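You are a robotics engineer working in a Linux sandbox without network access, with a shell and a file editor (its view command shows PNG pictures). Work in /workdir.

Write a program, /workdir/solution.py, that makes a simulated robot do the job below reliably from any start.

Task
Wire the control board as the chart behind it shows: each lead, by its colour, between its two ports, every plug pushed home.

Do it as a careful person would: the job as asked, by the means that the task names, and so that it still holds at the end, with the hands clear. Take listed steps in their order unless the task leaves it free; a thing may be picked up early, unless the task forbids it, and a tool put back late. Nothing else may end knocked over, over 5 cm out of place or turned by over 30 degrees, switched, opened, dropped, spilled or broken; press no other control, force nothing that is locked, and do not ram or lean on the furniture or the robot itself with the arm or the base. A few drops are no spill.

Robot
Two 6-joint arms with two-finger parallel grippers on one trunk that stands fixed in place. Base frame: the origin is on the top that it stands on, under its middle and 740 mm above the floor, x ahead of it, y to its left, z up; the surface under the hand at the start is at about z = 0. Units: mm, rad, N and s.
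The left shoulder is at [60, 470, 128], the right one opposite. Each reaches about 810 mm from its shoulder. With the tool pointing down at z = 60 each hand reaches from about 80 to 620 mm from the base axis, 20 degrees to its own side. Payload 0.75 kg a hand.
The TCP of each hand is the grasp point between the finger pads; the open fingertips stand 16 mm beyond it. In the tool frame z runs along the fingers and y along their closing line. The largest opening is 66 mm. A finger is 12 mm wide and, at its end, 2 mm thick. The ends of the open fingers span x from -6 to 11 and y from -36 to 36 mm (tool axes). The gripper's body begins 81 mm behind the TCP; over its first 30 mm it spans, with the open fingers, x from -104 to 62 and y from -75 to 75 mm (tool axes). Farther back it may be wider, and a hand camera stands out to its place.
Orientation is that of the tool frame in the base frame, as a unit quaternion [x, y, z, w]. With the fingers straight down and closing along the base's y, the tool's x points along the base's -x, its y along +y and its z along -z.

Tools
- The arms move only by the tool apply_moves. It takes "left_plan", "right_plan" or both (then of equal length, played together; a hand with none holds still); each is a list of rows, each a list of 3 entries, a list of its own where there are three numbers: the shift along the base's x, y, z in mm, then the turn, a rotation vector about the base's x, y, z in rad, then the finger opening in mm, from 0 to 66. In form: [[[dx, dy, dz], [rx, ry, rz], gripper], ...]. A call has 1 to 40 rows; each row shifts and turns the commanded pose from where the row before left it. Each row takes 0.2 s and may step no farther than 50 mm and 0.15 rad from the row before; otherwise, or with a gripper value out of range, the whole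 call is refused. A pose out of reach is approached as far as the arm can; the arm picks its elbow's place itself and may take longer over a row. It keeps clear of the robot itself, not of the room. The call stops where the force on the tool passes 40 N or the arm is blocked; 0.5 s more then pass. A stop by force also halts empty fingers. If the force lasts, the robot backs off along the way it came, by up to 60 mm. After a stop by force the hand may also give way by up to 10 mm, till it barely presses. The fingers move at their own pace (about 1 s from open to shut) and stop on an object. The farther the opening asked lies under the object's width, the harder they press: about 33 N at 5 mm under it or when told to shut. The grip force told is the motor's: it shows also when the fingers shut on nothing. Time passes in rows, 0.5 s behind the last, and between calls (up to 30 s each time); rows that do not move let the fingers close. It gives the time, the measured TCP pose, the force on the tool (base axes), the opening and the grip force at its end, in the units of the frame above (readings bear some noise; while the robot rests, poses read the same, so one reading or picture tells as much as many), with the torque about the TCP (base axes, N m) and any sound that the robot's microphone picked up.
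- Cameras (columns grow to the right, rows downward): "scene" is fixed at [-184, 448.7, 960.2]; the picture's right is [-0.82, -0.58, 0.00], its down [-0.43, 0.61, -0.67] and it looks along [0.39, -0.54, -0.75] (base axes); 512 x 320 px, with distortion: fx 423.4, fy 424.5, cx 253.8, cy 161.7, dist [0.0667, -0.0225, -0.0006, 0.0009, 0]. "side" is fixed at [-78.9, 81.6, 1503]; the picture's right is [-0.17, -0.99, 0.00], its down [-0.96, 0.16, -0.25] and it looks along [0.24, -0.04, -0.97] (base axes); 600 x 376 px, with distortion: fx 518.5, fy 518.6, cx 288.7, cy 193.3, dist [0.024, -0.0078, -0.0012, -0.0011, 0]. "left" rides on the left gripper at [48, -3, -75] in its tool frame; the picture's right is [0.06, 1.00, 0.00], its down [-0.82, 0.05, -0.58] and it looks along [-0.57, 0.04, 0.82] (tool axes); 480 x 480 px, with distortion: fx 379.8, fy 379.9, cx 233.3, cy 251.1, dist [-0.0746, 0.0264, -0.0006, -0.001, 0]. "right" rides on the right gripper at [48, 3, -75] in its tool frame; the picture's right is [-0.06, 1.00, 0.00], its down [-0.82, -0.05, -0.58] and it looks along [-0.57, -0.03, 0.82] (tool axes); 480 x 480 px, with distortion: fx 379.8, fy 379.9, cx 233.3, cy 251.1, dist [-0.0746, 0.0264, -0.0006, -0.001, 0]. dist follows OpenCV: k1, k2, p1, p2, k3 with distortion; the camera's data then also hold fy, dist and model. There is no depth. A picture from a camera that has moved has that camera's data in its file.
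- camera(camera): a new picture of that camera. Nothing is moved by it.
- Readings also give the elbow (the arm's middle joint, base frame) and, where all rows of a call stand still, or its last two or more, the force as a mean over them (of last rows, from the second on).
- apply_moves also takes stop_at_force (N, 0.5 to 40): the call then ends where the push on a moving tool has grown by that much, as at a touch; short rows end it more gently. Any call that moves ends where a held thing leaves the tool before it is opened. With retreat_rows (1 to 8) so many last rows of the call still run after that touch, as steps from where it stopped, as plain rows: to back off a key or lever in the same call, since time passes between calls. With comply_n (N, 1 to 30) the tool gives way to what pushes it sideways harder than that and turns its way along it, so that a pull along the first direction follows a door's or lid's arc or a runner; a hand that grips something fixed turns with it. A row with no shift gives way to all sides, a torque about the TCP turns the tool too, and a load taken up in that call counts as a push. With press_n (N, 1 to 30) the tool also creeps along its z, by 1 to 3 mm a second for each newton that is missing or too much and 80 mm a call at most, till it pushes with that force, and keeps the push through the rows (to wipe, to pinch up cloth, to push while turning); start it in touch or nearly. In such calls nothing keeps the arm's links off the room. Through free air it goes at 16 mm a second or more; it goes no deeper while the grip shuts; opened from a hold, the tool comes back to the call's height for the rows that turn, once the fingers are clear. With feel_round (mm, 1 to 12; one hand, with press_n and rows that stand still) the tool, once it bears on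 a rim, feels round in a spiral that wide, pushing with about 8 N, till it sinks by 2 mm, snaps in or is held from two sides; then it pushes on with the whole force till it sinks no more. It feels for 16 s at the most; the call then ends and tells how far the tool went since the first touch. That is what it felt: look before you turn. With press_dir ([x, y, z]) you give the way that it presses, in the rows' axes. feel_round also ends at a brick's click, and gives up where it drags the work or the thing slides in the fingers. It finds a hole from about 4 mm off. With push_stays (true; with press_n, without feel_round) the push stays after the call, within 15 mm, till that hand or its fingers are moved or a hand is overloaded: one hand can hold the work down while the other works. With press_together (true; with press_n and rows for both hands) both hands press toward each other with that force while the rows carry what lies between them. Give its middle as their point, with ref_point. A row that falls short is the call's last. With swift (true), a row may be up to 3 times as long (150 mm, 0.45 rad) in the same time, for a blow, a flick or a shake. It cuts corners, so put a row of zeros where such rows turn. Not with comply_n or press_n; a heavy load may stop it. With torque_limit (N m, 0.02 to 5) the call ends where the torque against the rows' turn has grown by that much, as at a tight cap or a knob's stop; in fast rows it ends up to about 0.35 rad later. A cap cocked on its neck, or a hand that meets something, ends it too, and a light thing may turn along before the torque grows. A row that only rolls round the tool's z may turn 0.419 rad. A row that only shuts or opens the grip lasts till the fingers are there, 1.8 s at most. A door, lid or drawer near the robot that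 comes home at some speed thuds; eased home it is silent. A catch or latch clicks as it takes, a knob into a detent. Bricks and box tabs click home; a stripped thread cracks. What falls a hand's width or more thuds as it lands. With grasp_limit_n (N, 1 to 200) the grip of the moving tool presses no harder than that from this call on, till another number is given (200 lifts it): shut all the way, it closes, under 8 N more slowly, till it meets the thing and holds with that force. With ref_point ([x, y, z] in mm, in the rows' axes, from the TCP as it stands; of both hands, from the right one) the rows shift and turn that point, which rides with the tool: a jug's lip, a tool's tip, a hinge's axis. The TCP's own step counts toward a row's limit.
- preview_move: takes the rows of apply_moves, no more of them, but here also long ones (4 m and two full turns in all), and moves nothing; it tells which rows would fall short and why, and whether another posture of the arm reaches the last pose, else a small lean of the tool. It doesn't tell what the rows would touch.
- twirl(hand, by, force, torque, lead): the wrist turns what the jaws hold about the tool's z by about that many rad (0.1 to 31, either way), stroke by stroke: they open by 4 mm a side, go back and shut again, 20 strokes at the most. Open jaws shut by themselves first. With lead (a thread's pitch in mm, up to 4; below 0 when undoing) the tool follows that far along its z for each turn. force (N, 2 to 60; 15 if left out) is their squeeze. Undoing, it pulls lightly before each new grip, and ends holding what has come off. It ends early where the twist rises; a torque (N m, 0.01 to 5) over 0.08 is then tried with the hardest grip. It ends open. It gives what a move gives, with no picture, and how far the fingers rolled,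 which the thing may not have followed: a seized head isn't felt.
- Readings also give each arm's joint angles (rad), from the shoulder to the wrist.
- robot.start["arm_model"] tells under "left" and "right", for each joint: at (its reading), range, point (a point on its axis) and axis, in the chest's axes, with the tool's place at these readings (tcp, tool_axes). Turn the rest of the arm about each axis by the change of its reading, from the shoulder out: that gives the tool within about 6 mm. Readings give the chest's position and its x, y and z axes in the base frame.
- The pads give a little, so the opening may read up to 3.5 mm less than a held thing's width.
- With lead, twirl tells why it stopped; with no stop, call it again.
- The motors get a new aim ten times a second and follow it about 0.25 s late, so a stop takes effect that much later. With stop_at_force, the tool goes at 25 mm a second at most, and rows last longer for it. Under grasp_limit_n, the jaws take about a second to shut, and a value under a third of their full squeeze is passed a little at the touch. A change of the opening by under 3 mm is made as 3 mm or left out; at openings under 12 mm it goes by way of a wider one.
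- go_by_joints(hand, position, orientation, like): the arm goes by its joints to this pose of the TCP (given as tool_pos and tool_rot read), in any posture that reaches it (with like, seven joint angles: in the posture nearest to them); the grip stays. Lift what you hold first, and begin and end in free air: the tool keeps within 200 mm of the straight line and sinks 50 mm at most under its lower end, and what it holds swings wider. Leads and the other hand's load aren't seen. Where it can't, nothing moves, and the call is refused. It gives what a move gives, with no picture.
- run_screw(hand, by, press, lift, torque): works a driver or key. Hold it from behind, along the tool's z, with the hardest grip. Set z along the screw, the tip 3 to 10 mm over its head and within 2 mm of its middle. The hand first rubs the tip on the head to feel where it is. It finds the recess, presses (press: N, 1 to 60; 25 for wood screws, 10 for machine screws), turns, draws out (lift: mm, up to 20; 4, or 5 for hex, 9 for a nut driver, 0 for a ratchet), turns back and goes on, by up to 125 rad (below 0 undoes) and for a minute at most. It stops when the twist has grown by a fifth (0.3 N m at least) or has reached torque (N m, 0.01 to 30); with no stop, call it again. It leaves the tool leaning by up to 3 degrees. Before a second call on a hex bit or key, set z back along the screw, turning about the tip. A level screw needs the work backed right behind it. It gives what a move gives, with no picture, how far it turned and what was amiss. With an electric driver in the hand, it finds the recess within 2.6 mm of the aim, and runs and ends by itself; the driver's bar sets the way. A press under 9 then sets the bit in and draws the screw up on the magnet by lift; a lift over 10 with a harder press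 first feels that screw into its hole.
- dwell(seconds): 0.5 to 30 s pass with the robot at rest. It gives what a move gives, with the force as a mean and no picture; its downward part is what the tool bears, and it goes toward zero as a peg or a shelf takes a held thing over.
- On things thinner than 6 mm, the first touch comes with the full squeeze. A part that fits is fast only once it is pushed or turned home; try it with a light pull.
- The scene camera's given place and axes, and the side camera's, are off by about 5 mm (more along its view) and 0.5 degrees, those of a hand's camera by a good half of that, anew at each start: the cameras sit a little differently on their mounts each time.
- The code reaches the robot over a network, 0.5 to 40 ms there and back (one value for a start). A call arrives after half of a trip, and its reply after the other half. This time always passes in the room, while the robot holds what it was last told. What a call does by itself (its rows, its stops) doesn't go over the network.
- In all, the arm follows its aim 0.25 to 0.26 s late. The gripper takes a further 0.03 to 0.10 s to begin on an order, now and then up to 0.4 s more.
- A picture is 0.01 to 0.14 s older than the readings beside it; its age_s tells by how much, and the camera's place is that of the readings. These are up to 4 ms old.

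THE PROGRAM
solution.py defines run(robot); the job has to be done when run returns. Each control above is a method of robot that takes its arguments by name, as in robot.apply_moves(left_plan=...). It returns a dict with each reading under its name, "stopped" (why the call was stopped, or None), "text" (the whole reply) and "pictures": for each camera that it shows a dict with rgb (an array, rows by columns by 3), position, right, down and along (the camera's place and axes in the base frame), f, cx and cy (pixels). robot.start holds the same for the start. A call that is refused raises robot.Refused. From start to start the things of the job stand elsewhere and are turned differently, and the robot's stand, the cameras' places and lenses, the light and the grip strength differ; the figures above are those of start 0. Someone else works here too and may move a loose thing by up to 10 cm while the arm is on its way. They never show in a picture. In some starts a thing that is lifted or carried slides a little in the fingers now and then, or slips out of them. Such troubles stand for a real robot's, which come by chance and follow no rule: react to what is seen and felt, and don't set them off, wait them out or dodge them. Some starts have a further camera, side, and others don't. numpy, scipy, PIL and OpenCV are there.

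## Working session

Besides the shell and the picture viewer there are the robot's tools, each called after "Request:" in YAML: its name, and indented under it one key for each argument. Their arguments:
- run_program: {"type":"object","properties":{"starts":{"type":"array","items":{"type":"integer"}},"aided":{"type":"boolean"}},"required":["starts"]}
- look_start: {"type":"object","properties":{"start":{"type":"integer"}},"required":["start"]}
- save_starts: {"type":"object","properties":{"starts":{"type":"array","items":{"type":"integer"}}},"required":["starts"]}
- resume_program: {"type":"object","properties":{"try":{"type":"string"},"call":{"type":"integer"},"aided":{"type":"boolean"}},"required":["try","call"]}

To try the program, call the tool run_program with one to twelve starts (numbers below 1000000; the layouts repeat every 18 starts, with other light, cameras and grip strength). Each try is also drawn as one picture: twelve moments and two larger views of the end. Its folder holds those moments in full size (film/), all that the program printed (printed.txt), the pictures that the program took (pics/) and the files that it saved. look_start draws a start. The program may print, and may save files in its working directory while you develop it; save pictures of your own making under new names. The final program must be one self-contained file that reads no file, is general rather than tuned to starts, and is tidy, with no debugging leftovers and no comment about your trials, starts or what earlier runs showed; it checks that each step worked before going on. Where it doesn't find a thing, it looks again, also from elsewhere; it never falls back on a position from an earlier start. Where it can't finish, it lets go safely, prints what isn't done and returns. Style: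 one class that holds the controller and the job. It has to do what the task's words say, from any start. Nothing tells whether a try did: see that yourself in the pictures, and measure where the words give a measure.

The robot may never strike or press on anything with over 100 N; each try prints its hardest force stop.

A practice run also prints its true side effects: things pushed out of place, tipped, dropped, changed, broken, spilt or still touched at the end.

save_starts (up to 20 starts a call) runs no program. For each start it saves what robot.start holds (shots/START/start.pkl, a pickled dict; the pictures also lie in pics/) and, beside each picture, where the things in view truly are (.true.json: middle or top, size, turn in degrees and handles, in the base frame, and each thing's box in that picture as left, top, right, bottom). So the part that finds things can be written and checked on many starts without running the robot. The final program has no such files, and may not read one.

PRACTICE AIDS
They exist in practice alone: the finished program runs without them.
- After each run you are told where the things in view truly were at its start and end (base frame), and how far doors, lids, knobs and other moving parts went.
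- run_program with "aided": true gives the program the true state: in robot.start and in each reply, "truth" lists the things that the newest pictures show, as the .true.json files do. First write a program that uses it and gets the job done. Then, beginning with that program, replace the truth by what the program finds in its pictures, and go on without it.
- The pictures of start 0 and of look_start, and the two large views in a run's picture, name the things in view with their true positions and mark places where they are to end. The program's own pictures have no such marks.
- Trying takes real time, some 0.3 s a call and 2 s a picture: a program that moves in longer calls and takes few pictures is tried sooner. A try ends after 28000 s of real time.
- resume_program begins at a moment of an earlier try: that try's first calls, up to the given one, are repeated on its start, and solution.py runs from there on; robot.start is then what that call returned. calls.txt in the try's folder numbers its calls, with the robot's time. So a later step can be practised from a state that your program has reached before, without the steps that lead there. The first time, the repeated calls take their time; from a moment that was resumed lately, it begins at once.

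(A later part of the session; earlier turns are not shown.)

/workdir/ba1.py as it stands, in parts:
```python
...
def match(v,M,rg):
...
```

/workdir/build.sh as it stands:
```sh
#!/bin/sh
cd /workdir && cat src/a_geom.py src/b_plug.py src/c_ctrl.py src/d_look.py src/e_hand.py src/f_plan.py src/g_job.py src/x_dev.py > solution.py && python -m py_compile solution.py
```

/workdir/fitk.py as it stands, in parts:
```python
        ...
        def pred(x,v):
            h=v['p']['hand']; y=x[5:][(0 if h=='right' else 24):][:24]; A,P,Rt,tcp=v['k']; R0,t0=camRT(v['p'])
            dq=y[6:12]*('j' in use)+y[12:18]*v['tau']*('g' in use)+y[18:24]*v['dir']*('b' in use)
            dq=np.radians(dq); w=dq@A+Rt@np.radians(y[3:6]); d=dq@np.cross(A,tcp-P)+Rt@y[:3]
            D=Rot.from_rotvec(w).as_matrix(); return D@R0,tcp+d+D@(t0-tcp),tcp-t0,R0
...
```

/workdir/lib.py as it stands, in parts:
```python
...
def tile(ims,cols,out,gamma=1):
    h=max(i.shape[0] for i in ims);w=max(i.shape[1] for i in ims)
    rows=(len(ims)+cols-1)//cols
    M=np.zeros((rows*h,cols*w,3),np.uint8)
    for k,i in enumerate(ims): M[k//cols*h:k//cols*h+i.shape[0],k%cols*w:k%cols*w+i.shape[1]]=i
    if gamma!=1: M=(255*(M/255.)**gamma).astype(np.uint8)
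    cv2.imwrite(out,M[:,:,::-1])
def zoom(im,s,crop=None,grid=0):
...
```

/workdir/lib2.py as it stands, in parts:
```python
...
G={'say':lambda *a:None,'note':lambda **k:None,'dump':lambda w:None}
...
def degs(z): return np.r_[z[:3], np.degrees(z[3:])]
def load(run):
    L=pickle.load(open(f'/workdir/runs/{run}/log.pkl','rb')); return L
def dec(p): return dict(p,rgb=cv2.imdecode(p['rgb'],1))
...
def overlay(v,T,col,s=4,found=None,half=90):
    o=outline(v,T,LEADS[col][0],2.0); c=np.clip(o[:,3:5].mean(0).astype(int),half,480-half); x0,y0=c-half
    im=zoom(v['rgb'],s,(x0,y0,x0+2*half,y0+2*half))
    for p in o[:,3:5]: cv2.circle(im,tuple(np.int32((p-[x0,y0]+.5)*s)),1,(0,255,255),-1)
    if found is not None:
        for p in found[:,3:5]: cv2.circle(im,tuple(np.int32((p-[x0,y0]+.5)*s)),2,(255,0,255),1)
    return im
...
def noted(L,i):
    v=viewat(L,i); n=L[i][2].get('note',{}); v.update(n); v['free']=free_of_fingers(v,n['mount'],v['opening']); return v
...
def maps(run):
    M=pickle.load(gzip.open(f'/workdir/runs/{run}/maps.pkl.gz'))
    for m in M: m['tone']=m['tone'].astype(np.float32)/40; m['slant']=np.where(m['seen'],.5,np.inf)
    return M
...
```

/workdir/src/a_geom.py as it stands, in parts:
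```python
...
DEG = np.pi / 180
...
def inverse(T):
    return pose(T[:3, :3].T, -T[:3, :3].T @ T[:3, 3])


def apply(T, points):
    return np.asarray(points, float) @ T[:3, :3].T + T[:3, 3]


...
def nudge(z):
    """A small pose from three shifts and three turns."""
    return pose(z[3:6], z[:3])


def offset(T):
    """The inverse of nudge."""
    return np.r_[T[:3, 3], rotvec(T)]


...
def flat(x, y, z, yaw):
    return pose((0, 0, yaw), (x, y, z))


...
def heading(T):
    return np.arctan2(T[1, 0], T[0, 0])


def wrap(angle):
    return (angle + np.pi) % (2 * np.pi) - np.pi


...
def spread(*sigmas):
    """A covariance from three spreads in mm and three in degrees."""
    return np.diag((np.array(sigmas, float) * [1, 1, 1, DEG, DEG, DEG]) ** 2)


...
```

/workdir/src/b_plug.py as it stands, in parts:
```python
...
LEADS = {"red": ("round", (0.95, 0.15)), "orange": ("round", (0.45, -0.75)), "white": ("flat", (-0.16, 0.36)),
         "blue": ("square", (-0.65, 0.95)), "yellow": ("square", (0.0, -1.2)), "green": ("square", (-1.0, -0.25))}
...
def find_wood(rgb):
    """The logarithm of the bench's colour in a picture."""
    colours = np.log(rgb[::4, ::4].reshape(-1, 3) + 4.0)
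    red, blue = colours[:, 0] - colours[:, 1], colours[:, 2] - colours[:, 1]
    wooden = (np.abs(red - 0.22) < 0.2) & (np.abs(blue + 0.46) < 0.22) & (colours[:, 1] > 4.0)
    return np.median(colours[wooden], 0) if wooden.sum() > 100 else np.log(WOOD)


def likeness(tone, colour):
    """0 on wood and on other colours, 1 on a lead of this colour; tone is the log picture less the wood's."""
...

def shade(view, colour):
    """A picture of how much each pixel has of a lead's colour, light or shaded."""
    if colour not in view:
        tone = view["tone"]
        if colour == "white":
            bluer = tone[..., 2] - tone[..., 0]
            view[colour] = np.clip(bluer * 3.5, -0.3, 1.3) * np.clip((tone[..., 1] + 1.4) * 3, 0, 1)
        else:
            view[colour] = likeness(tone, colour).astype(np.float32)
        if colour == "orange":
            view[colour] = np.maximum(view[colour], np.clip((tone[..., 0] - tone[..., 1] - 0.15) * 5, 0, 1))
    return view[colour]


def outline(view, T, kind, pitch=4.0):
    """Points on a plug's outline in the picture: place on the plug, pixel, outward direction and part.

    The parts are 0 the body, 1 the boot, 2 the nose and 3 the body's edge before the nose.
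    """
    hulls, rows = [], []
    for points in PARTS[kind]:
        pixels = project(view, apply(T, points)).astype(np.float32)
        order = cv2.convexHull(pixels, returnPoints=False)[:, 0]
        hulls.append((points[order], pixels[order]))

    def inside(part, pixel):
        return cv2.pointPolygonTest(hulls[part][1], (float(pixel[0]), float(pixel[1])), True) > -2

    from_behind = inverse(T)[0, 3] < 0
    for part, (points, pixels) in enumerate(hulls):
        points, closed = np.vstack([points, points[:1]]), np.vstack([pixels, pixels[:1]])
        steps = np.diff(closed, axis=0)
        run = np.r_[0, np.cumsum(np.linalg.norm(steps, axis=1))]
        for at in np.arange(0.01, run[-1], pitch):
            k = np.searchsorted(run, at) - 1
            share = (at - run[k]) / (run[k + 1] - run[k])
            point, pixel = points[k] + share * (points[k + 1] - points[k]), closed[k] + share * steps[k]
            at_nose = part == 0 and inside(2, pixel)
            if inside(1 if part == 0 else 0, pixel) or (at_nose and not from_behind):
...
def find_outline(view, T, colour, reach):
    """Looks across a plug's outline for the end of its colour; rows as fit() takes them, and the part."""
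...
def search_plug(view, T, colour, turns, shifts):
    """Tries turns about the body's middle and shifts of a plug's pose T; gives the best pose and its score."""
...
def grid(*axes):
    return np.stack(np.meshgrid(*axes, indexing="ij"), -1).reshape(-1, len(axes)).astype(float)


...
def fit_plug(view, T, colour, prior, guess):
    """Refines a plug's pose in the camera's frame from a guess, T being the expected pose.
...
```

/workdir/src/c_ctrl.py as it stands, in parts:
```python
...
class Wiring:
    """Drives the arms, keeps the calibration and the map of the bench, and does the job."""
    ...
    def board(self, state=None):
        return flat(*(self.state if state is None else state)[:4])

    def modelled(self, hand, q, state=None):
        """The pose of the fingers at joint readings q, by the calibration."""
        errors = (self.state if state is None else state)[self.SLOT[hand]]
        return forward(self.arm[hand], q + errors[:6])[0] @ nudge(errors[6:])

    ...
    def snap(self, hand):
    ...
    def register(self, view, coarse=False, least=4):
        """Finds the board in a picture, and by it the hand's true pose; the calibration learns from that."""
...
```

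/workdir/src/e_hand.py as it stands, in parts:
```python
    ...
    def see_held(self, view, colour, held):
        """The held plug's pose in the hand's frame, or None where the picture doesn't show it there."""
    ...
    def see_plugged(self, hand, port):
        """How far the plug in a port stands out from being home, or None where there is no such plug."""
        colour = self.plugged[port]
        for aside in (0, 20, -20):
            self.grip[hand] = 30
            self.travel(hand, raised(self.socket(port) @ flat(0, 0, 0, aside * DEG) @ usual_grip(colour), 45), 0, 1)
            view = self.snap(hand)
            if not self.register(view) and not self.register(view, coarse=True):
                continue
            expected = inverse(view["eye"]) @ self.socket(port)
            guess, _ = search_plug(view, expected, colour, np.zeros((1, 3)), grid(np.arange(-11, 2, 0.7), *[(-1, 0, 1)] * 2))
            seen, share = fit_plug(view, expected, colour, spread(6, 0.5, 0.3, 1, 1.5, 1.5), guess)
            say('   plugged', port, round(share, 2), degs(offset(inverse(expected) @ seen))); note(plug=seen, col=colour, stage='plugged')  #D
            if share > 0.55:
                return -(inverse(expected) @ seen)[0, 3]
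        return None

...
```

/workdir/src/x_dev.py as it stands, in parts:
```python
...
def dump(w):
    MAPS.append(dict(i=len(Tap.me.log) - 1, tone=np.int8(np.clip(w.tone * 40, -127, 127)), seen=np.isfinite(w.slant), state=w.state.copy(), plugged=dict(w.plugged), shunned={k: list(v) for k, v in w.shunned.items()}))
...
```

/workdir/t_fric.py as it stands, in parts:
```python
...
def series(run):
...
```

View /workdir/v/a.png

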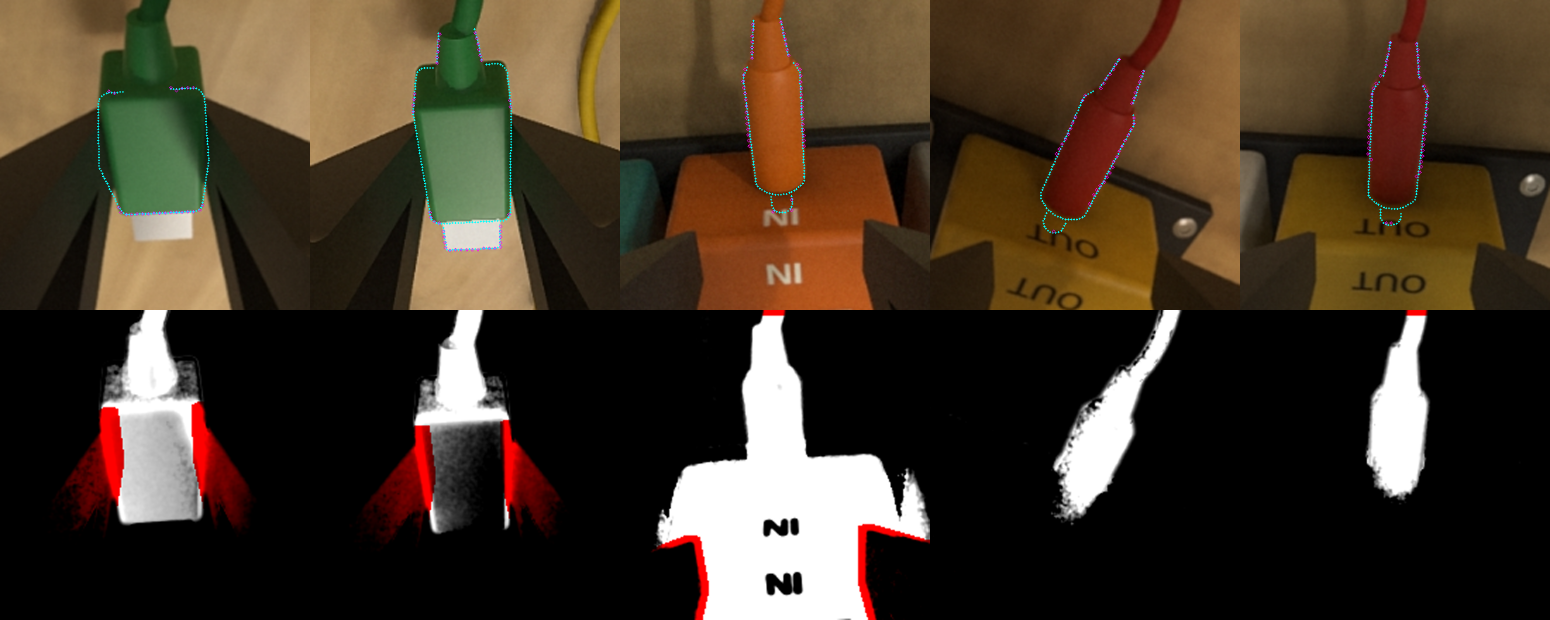

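```bash
cd /workdir && cp -r src src_014 && python - <<'E'
s=open('src/b_plug.py').read()
a=s.index('def shade(view, colour):'); b=s.index('def outline(view')
s=s[:a]+'''def shade(view, colour):
    """A picture of how much each pixel has of a lead's colour, be it lit, shaded or glossy."""
    if colour not in view:
        tone = view["tone"]
        red, blue = tone[..., 0] - tone[..., 1], tone[..., 2] - tone[..., 1]
        lit = np.clip((tone.max(-1) + 1.6) * 3, 0, 1)
        if colour == "white":
            like = np.clip((blue - red) * 3.5, -0.3, 1.3) * np.clip((tone[..., 1] + 1.4) * 3, 0, 1)
        elif colour == "green":
            like = np.clip((-red - 0.08) * 3, 0, 1) * np.clip((0.3 - blue) * 7, 0, 1) * lit
        elif colour == "red":
            like = np.clip((red + 0.6 * np.minimum(blue, 0) - 0.1) * 1.7, 0, 1) * lit
        elif colour == "orange":
            like = np.clip((red - 0.15) * 5, 0, 1)
        else:
            like = 0
        view[colour] = (like if colour == "white" else np.maximum(like, likeness(tone, colour))).astype(np.float32)
    return view[colour]


'''+s[b:]
s=s.replace("""    for part, (points, pixels) in enumerate(hulls):
        points, closed""","""    for part, (points, pixels) in enumerate(hulls[:2] if view.get("plugged") else hulls):
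        points, closed""")
open('src/b_plug.py','w').write(s)
s=open('src/e_hand.py').read()
s=s.replace("""            view = self.snap(hand)
            if not self.register(view) and not""","""            view = dict(self.snap(hand), plugged=True)
            if not self.register(view) and not""")
open('src/e_hand.py','w').write(s)
E
cat > t_close.py <<'E'
from lib2 import *
import glob,re,os
# collects the close views once
def views(pat):
    f=f'/tmp/views_{pat}.pkl'
    if os.path.exists(f): return pickle.load(open(f,'rb'))
    V=[]
    for run in sorted(glob.glob(f'runs/{pat}*')):
        L=load(run[5:]); txt=open(run+'/out.txt').read()
        for i,e in enumerate(L):
            n=e[2].get('note',{})
            if 'stage' in n:
                j=i
                while e[1]['camera']+'_gripper_width' not in L[j][2]: j-=1
                line=re.search(r'\[%d\]\s+%s (.*)'%(i,n['stage']),txt).group(1)
                V.append((run[5:],i,[e,L[j]],line))
    pickle.dump(V,open(f,'wb')); return V
def mk(x): return noted([x[2][1],x[2][0]],1)
def nums(line): return np.array([float(x) for x in re.findall(r'-?\d+\.?\d*',line)])
if __name__=='__main__':
  R={}
  for x in views(sys.argv[1]):
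    n=x[2][0][2]['note']
    if n['stage']!=sys.argv[2]: continue
    v=mk(x); c=v['col']; a=nums(x[3])
    if n['stage']=='plugged':
        v['plugged']=True; exp=v['plug']@inverse(nudge(np.r_[a[2:5],a[5:]*DEG]))
        guess,_=search_plug(v,exp,c,np.zeros((1,3)),grid(np.arange(-11,2,.7),(-1,0,1),(-1,0,1))); T,share=fit_plug(v,exp,c,spread(6,.5,.3,1,1.5,1.5),guess); z=degs(offset(inverse(exp)@T))
        if a[1]<.2 or z[0]<-.8 or share<.45: print(x[0],x[1],a[:3],'->',round(share,2),z)
        else: R.setdefault(int(a[0]),[]).append((share,z[0],a[1],a[2]))
    if n['stage']=='held':
        exp=v['plug']@inverse(nudge(np.r_[a[1:4],a[4:]*DEG]))
        class W: mount={v['hand']:v['mount']}
        out=[]; G['say']=lambda *k:out.append(k); G['degs']=degs; Wiring.see_held(W,v,c,v['mount']@exp); share,z=out[0][1:]
        if share<.75 or abs(z[4])>5 or np.abs(z-a[1:]).max()>1.5: print(x[0],x[1],c,a,'->',share,z)
        R.setdefault(c,[]).append((share,z[4],a[0],a[5]))
  for k in sorted(R): a=np.array(R[k]); print(k,len(a),a.mean(0),a.std(0),a.min(0),a.max(0))
E
python t_close.py 014 plugged; python t_close.py 014 held
```

```text
014_start16 109 [ 0.   0.  -6.8] -> 0.0 [0. 0. 0. 0. 0. 0.]
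014_start16 111 [ 0.   0.  -6.8] -> 0.0 [0. 0. 0. 0. 0. 0.]
014_start16 113 [ 0.   0.  -6.9] -> 0.0 [0. 0. 0. 0. 0. 0.]
014_start16 385 [ 0.   0.  -6.8] -> 0.0 [0. 0. 0. 0. 0. 0.]
014_start16 387 [  0.    0.  -10.1] -> 0.0 [0. 0. 0. 0. 0. 0.]
014_start16 389 [ 0.   0.  -6.8] -> 0.0 [0. 0. 0. 0. 0. 0.]
014_start16 843 [8.   0.44 1.4 ] -> 0.42 [ 1.49 -0.17  0.04 -0.06  0.28 -1.42]
014_start3 732 [ 2.   1.  -1.8] -> 1.0 [-1.81 -0.48  0.13  0.33  1.96  3.95]
014_start9 330 [ 9.   1.  -4.7] -> 1.0 [-4.86  0.08 -0.04  0.59  0.69 -1.27]
014_start9 590 [11.    0.15  0.5 ] -> 0.31 [ 0.55 -1.78 -0.01  0.77  0.58  1.68]
014_start9 830 [7. 0. 0.] -> 0.0 [ 0.  0.  0.  0.  0. -0.]
0 19 [0.94 0.74 0.69 0.93] [0.05 0.25 0.12 0.65] [ 0.8   0.33  0.47 -0.3 ] [1.   1.15 0.89 2.2 ]
1 16 [0.89 0.44 0.88 0.46] [0.05 0.24 0.06 0.28] [0.78 0.01 0.75 0.  ] [0.98 0.9  0.98 1.  ]
2 20 [0.98 0.1  0.97 0.17] [0.09 0.2  0.1  0.17] [ 0.57 -0.59  0.55 -0.3 ] [1.   0.43 1.   0.5 ]
3 16 [0.98 0.17 0.98 0.22] [0.03 0.07 0.03 0.07] [0.93 0.01 0.92 0.1 ] [1.   0.27 1.   0.3 ]
4 20 [1.   0.18 1.   0.2 ] [0.   0.17 0.   0.16] [ 0.98 -0.18  0.98 -0.2 ] [1.   0.46 1.   0.4 ]
5 16 [0.83 0.07 0.83 0.12] [0.07 0.2  0.07 0.17] [ 0.77 -0.22  0.77 -0.1 ] [0.98 0.47 0.98 0.5 ]
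6 20 [0.99 0.46 0.99 0.46] [0.01 0.16 0.01 0.15] [0.96 0.17 0.96 0.2 ] [1.   0.85 1.   0.8 ]
7 20 [1.   0.2  1.   0.22] [0.   0.32 0.   0.33] [ 0.98 -0.41  0.98 -0.4 ] [1.  0.6 1.  0.6]
8 18 [0.54 0.86 0.55 0.76] [0.03 0.23 0.03 0.3 ] [0.48 0.35 0.49 0.3 ] [0.6  1.31 0.6  1.5 ]
9 20 [1.   0.36 1.   0.4 ] [0.   0.14 0.   0.17] [1.   0.03 1.   0.  ] [1.   0.55 1.   0.6 ]
10 20 [0.83 0.49 0.97 0.48] [0.04 0.24 0.02 0.07] [0.69 0.27 0.92 0.4 ] [0.89 1.46 1.   0.7 ]
11 20 [1.   0.42 0.98 0.53] [0.   0.29 0.02 0.31] [ 0.98 -0.17  0.93 -0.1 ] [1.   0.82 1.   1.  ]
014_start0 475 blue [ 0.74 -0.8   0.1  -0.6   0.1  -0.3   0.3 ] -> 0.74 [-0.81  0.1  -0.59  0.1  -0.28  0.3 ]
014_start0 539 red [ 0.96 -0.3   0.    1.1  -0.   -4.9   0.2 ] -> 1.0 [-0.31  0.01  1.11 -0.02 -5.09  0.21]
014_start13 134 green [ 1.04 -1.3  -0.   -1.1  -0.1  26.    0.2 ] -> 1.03 [ 0.12 -0.05  0.03 -0.02 -0.53  0.09]
014_start13 267 green [ 0.3  0.4 -0.  -0.4  0.1  1.1 -0. ] -> 1.05 [-0.   -0.01 -0.17 -0.01 -0.64 -0.01]
014_start13 416 yellow [ 0.71  0.3  -0.2   0.2   0.1  -1.   -0.2 ] -> 0.68 [ 0.29 -0.19  0.22  0.09 -0.99 -0.19]
014_start13 459 green [ 0.92  0.1  -0.1  -1.9   0.   24.9   0.2 ] -> 1.06 [ 0.33 -0.04  0.19  0.11 -0.77  0.17]
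014_start13 462 green [  0.91  -0.1    0.1    1.8   -0.   -26.     0.4 ] -> 1.03 [ -0.57   0.08   1.97  -0.02 -25.91   0.29]
014_start2 89 orange [ 1.04 -0.9  -0.1  -2.3  -0.1  10.1  -0.6 ] -> 1.04 [-0.9  -0.1  -2.29 -0.05 10.03 -0.6 ]
014_start2 334 green [ 0.68  2.8   0.1  -3.1  -0.    0.1   0.6 ] -> 1.0 [ 0.63  0.12 -1.    0.27  1.16  0.59]
014_start2 369 red [ 0.91  3.9   0.2  -3.6  -0.    1.    0.4 ] -> 1.04 [ 0.37  0.07 -0.37  0.02  1.13  0.51]
014_start2 372 red [ 0.92 -0.1   0.2   0.4  -0.   -1.3   0.5 ] -> 1.0 [-0.39  0.17  0.76 -0.01 -2.87  0.4 ]
014_start2 419 white [ 0.71  9.8   0.2  -6.8  -0.1  24.3  -0.4 ] -> 0.65 [ 1.02  0.17 -0.57  0.34  2.6   0.49]
014_start2 422 white [  0.78 -10.9   -0.     2.     0.1  -24.6    1.1 ] -> 0.78 [-10.84  -0.01   1.99   0.1  -24.68   1.07]
014_start3 153 green [ 1.05  1.6  -0.2  -3.2   0.2  24.2  -0.  ] -> 1.06 [ 0.32 -0.19 -0.15  0.04 -0.46 -0.14]
014_start3 155 green [ 0.84 -0.2  -0.1   0.    0.   -0.5  -0.1 ] -> 1.03 [ -1.69   0.     2.07  -0.11 -25.83   0.15]
014_start3 156 green [ 0.77 -0.5   0.    0.1  -0.1  -1.    0.  ] -> 1.0 [ -1.49   0.09   2.02  -0.29 -25.15   0.22]
014_start3 157 green [ 0.75 -0.4  -0.    0.2  -0.2  -1.6  -0.1 ] -> 1.03 [ -0.95   0.1    1.91  -0.24 -24.14   0.18]
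014_start3 158 green [ 0.85  0.1  -0.1  -0.3  -0.1   3.8   0.3 ] -> 1.03 [ -0.41   0.09   1.75  -0.14 -22.56   0.09]
014_start3 159 green [  0.94   0.1    0.2    1.8   -0.1  -26.8   -0.1 ] -> 1.03 [ -0.49   0.18   1.95  -0.1  -26.53  -0.18]
014_start3 696 white [ 0.7  8.5 -0.3 -8.3  0.3 30.5  0.2] -> 0.7 [ 9.26 -0.3  -9.    0.35 30.19  0.38]
014_start3 699 white [  0.91 -12.5    0.2    2.4   -0.1  -26.2    0.2 ] -> 0.88 [-12.59   0.2    2.44  -0.07 -26.18   0.19]
014_start9 102 green [ 1.  -1.8 -0.1 -1.2  0.2 25.2 -0.1] -> 1.03 [-0.89 -0.13  0.24  0.03 -1.36 -0.1 ]
blue 32 [ 1.04 -0.5   1.05 -0.5 ] [0.06 0.73 0.06 0.73] [ 0.74 -2.09  0.74 -2.1 ] [1.1  2.27 1.11 2.3 ]
green 33 [ 1.03 -4.97  0.92  1.2 ] [ 0.02  9.48  0.17 10.86] [  0.97 -26.53   0.3  -26.8 ] [ 1.09  1.16  1.09 26.  ]
orange 24 [0.99 0.33 1.   0.33] [0.06 2.22 0.06 2.22] [ 0.86 -2.66  0.86 -2.7 ] [ 1.08 10.03  1.07 10.1 ]
red 28 [ 1.   -0.29  0.97 -0.25] [0.06 1.49 0.06 1.41] [ 0.84 -5.09  0.8  -4.9 ] [1.08 2.17 1.07 2.1 ]
white 33 [ 1.   -0.82  0.99 -0.15] [0.12 8.21 0.11 9.28] [  0.65 -26.18   0.7  -26.2 ] [ 1.17 30.19  1.16 30.5 ]
yellow 30 [ 1.03 -0.41  1.02 -0.41] [0.11 0.97 0.11 0.97] [ 0.68 -3.57  0.7  -3.6 ] [1.17 1.51 1.17 1.5 ]
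```

```bash
cd /workdir && python -c "
from t_close import *
ims=[]
for x in views('014'):
    if (x[0][4:],x[1]) in (('start2',419),('start3',696),('start9',590),('start9',830),('start3',289)):
        v=mk(x); c=v['col']; T=v['plug']
        o=outline(v,T,LEADS[c][0]); X,Y=np.clip(o[:,3:5].mean(0).astype(int),130,350); cr=(X-130,Y-130,X+130,Y+130)
        ims.append(np.vstack([cv2.resize(overlay(v,T,c,2,find_outline(v,T,c,2),130),(310,310)),cv2.resize(zoom(np.uint8(np.clip(shade(v,c),0,1)*255)[...,None].repeat(3,2),2,cr),(310,310))]))
        print(x[0],x[1],np.exp(find_wood(v['rgb'])))
tile(ims,5,'v/a.png')
"
```

```text
014_start2 419 [138.  99.  60.]
014_start3 289 [104.  86.  58.]
014_start3 696 [149. 126.  90.]
014_start9 590 [145. 113.  73.]
014_start9 830 [169. 142.  95.]
```

View /workdir/v/a.png

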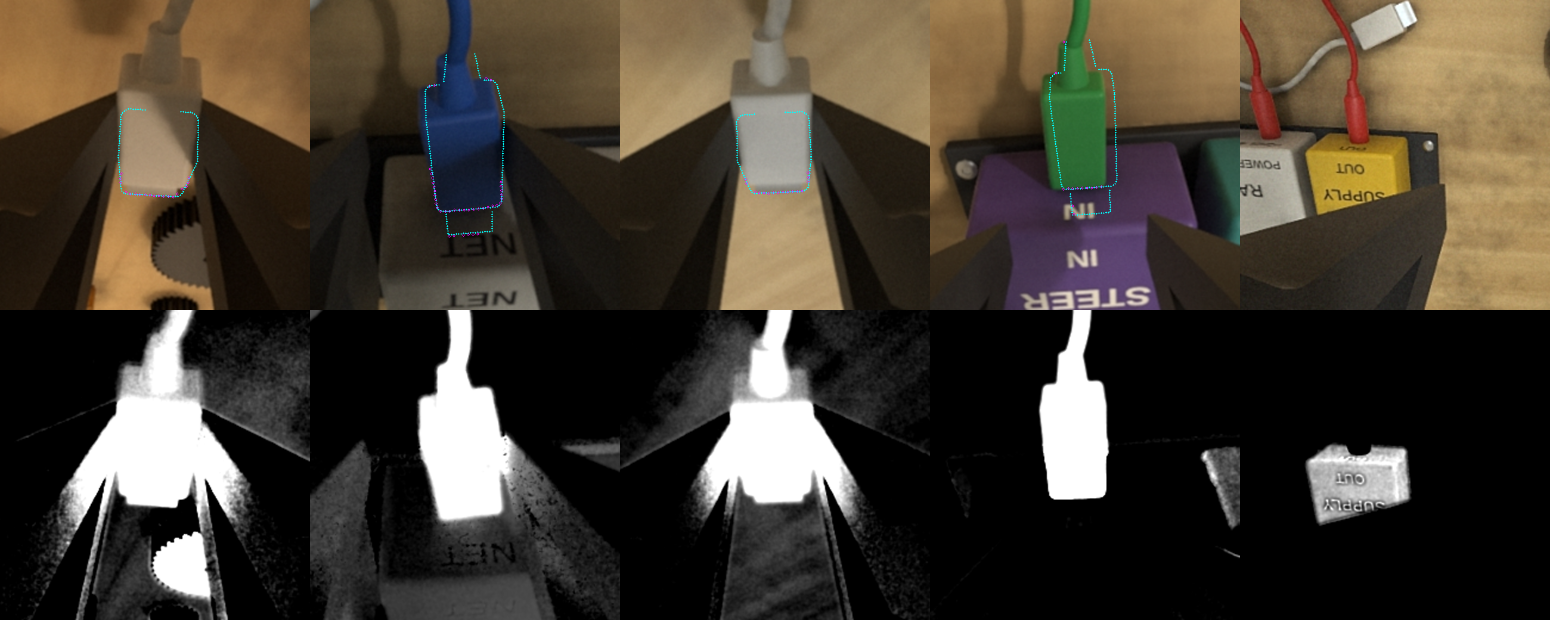

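```bash
cd /workdir && cat > t_shift.py <<'E'
from lib2 import *
import glob,re
for run in sorted(glob.glob(f'runs/{sys.argv[1]}*')):
    S={s['i']:s for s in pickle.load(open(run+'/series.pkl','rb'))}; txt=[l for l in open(run+'/out.txt')]
    st=load(run[5:])[0][2]
    class R: start=dict(st,pictures={c:dec(p) for c,p in st['pictures'].items()})
    w=Wiring(R); w.state=maps(run[5:])[-1]['state']; leads=[]
    for l in txt:
        m=re.match(r'\[(\d+)\]\s+(\w+) (.*)',l)
        if m and m[2]=='LEAD': a=[float(x) for x in re.findall(r'-?\d+\.\d*',m[3])][:-1]; leads.append(dict(i=int(m[1]),col=m[3].split()[0],P=[flat(a[k],a[k+1],0,a[k+2]*DEG) for k in range(0,len(a),3)]))
        if m and m[2]=='SHIFT': leads[-1]['goal']=[float(x) for x in re.findall(r'-?\d+\.\d*',m[3].split('[')[1])]
        if m and m[2]=='pinched': leads[-1]['pinch']=int(m[1]); leads[-1]['w']=float(m[3])
    for k,e in enumerate(leads):
        nxt=[n for n in leads[k+1:] if n['col']==e['col']]
        if e.get('w',0)<1.6 or not nxt or not nxt[0]['P']: continue
        i=e['pinch']; j=i+1
        while S[j]['g']==0: j+=1
        H=[inverse(w.board())@w.modelled(S[n]['h'],S[n]['q']) for n in (i,j)]; H=[flat(*apply(T,(6,0,14))[:2],0,np.arctan2(T[1,1],T[0,1])) for T in H]
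        P=min(e['P'],key=lambda T:np.linalg.norm(T[:2,3]-e['goal'][4:])); pred=H[1]@inverse(H[0])@P; Q=min(nxt[0]['P'],key=lambda T:np.linalg.norm(T[:2,3]-pred[:2,3]))
        f=lambda a,b:np.r_[b[:2,3]-a[:2,3],np.degrees(wrap(heading(b)-heading(a)))].round()
        print(run[9:],e['i'],e['col'][:3],'back',round(np.linalg.norm(P[:2,3]-H[0][:2,3])),'predicted move',f(P,pred),'err',f(pred,Q),'arc err',(Q[:2,3]-e['goal'][4:]).round(),'adjacent' if nxt[0] is leads[k+1] else '')
E
python t_shift.py 014 | sed -e 's/  */ /g' -e 's/\.\([] ]\)/\1/g'
```

```text
start0 95 whi back 54 predicted move [-153 33 -53] err [ 2 -6 11] arc err [-15 -6] 
start0 209 ora back 177 predicted move [-95 83 -37] err [102 -39 55] arc err [120 -48] 
start0 270 gre back 139 predicted move [-124 -122 64] err [ 74 68 -52] arc err [46 25] 
start0 324 gre back 76 predicted move [4 3 0] err [16 24 36] arc err [92 87] 
start0 369 gre back 107 predicted move [ -98 -105 41] err [ 131 92 -113] arc err [65 11] 
start0 417 gre back 54 predicted move [-58 -10 35] err [ 0 8 -5] arc err [ 7 10] 
start0 594 red back 107 predicted move [-76 65 -31] err [-31 4 -17] arc err [-23 -1] adjacent
start13 61 ora back 53 predicted move [-21 -22 10] err [-1 -0 -4] arc err [13 1] 
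start13 142 gre back 53 predicted move [-45 -46 11] err [-25 6 19] arc err [-18 5] 
start13 342 gre back 52 predicted move [ 54 13 -30] err [-8 8 6] arc err [-9 8] 
start16 118 ora back 53 predicted move [-59 -27 22] err [ 15 5 -10] arc err [27 10] 
start16 339 whi back 132 predicted move [-226 196 -132] err [ 91 510 78] arc err [ -7 370] 
start16 430 blu back 15 predicted move [-11 60 -7] err [-9 -2 1] arc err [-8 -4] 
start16 463 blu back 15 predicted move [ 37 -34 19] err [-11 -5 -1] arc err [-8 -8] adjacent
start16 483 blu back 17 predicted move [-19 38 -19] err [-9 -6 1] arc err [-10 -11] 
start16 547 blu back 14 predicted move [ 73 -51 40] err [-15 -5 -10] arc err [-12 -4] 
start16 562 red back 52 predicted move [-49 21 26] err [-5 2 -2] arc err [-2 -1] 
start16 583 blu back 14 predicted move [ 49 -13 30] err [-102 200 78] arc err [-103 200] 
start16 630 red back 60 predicted move [-115 104 -58] err [ -5 -17 4] arc err [-17 -3] adjacent
start16 692 ora back 54 predicted move [-28 -26 17] err [-5 1 1] arc err [11 9] 
start16 709 blu back 16 predicted move [ 56 -253 105] err [ 7 32 -3] arc err [ 6 30] adjacent
start16 799 ora back 53 predicted move [-74 57 -34] err [-8 -6 4] arc err [-23 2] adjacent
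start16 849 ora back 123 predicted move [ -9 -3 -15] err [ 9 8 15] arc err [148 67] adjacent
start2 106 ora back 89 predicted move [-81 63 -34] err [-4 -4 16] arc err [-42 7] 
start2 304 gre back 52 predicted move [-63 -21 36] err [-29 12 30] arc err [-12 11] adjacent
start2 722 red back 86 predicted move [-28 -1 16] err [ 27 3 -10] arc err [ 94 -33] adjacent
start3 109 gre back 76 predicted move [-103 -24 23] err [-6 26 13] arc err [12 25] 
start3 124 ora back 59 predicted move [-94 4 46] err [-41 91 31] arc err [-30 88] 
start3 310 whi back 12 predicted move [-42 -42 20] err [-46 -20 -8] arc err [-46 -24] 
start3 432 yel back 52 predicted move [-95 20 -59] err [-6 1 5] arc err [-13 2] adjacent
start3 533 ora back 137 predicted move [-73 -10 -36] err [66 12 36] arc err [66 12] adjacent
start3 666 whi back 129 predicted move [-122 -43 59] err [-12 11 19] arc err [-72 -20] adjacent
start9 73 whi back 55 predicted move [-32 -24 11] err [-3 3 1] arc err [ 8 11] 
start9 186 whi back 53 predicted move [-35 28 -23] err [ 2 -11 -2] arc err [ -4 -10] 
start9 202 gre back 52 predicted move [-112 10 -45] err [-19 -14 15] arc err [-21 -13] 
start9 247 ora back 66 predicted move [-72 57 -30] err [-30 6 0] arc err [-68 15] adjacent
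start9 263 ora back 13 predicted move [ 64 -15 48] err [-30 -4 -30] arc err [-34 -4] 
start9 350 ora back 14 predicted move [28 3 30] err [-26 1 -30] arc err [-32 0] 
start9 371 yel back 53 predicted move [-39 -76 20] err [-23 2 10] arc err [-20 4] 
start9 386 ora back 75 predicted move [-15 16 -27] err [ -9 -13 9] arc err [-56 3] 
start9 403 yel back 53 predicted move [ 6 -41 7] err [-16 10 11] arc err [-14 15] 
start9 420 ora back 14 predicted move [12 17 27] err [ -9 -3 -21] arc err [-15 -1] 
start9 478 ora back 15 predicted move [ 48 -18 42] err [-62 10 -54] arc err [-68 9] 
start9 594 gre back 119 predicted move [-161 -111 68] err [ 85 54 -62] arc err [56 23] adjacent
start9 610 gre back 56 predicted move [-93 -86 67] err [-17 8 5] arc err [-12 23] adjacent
```

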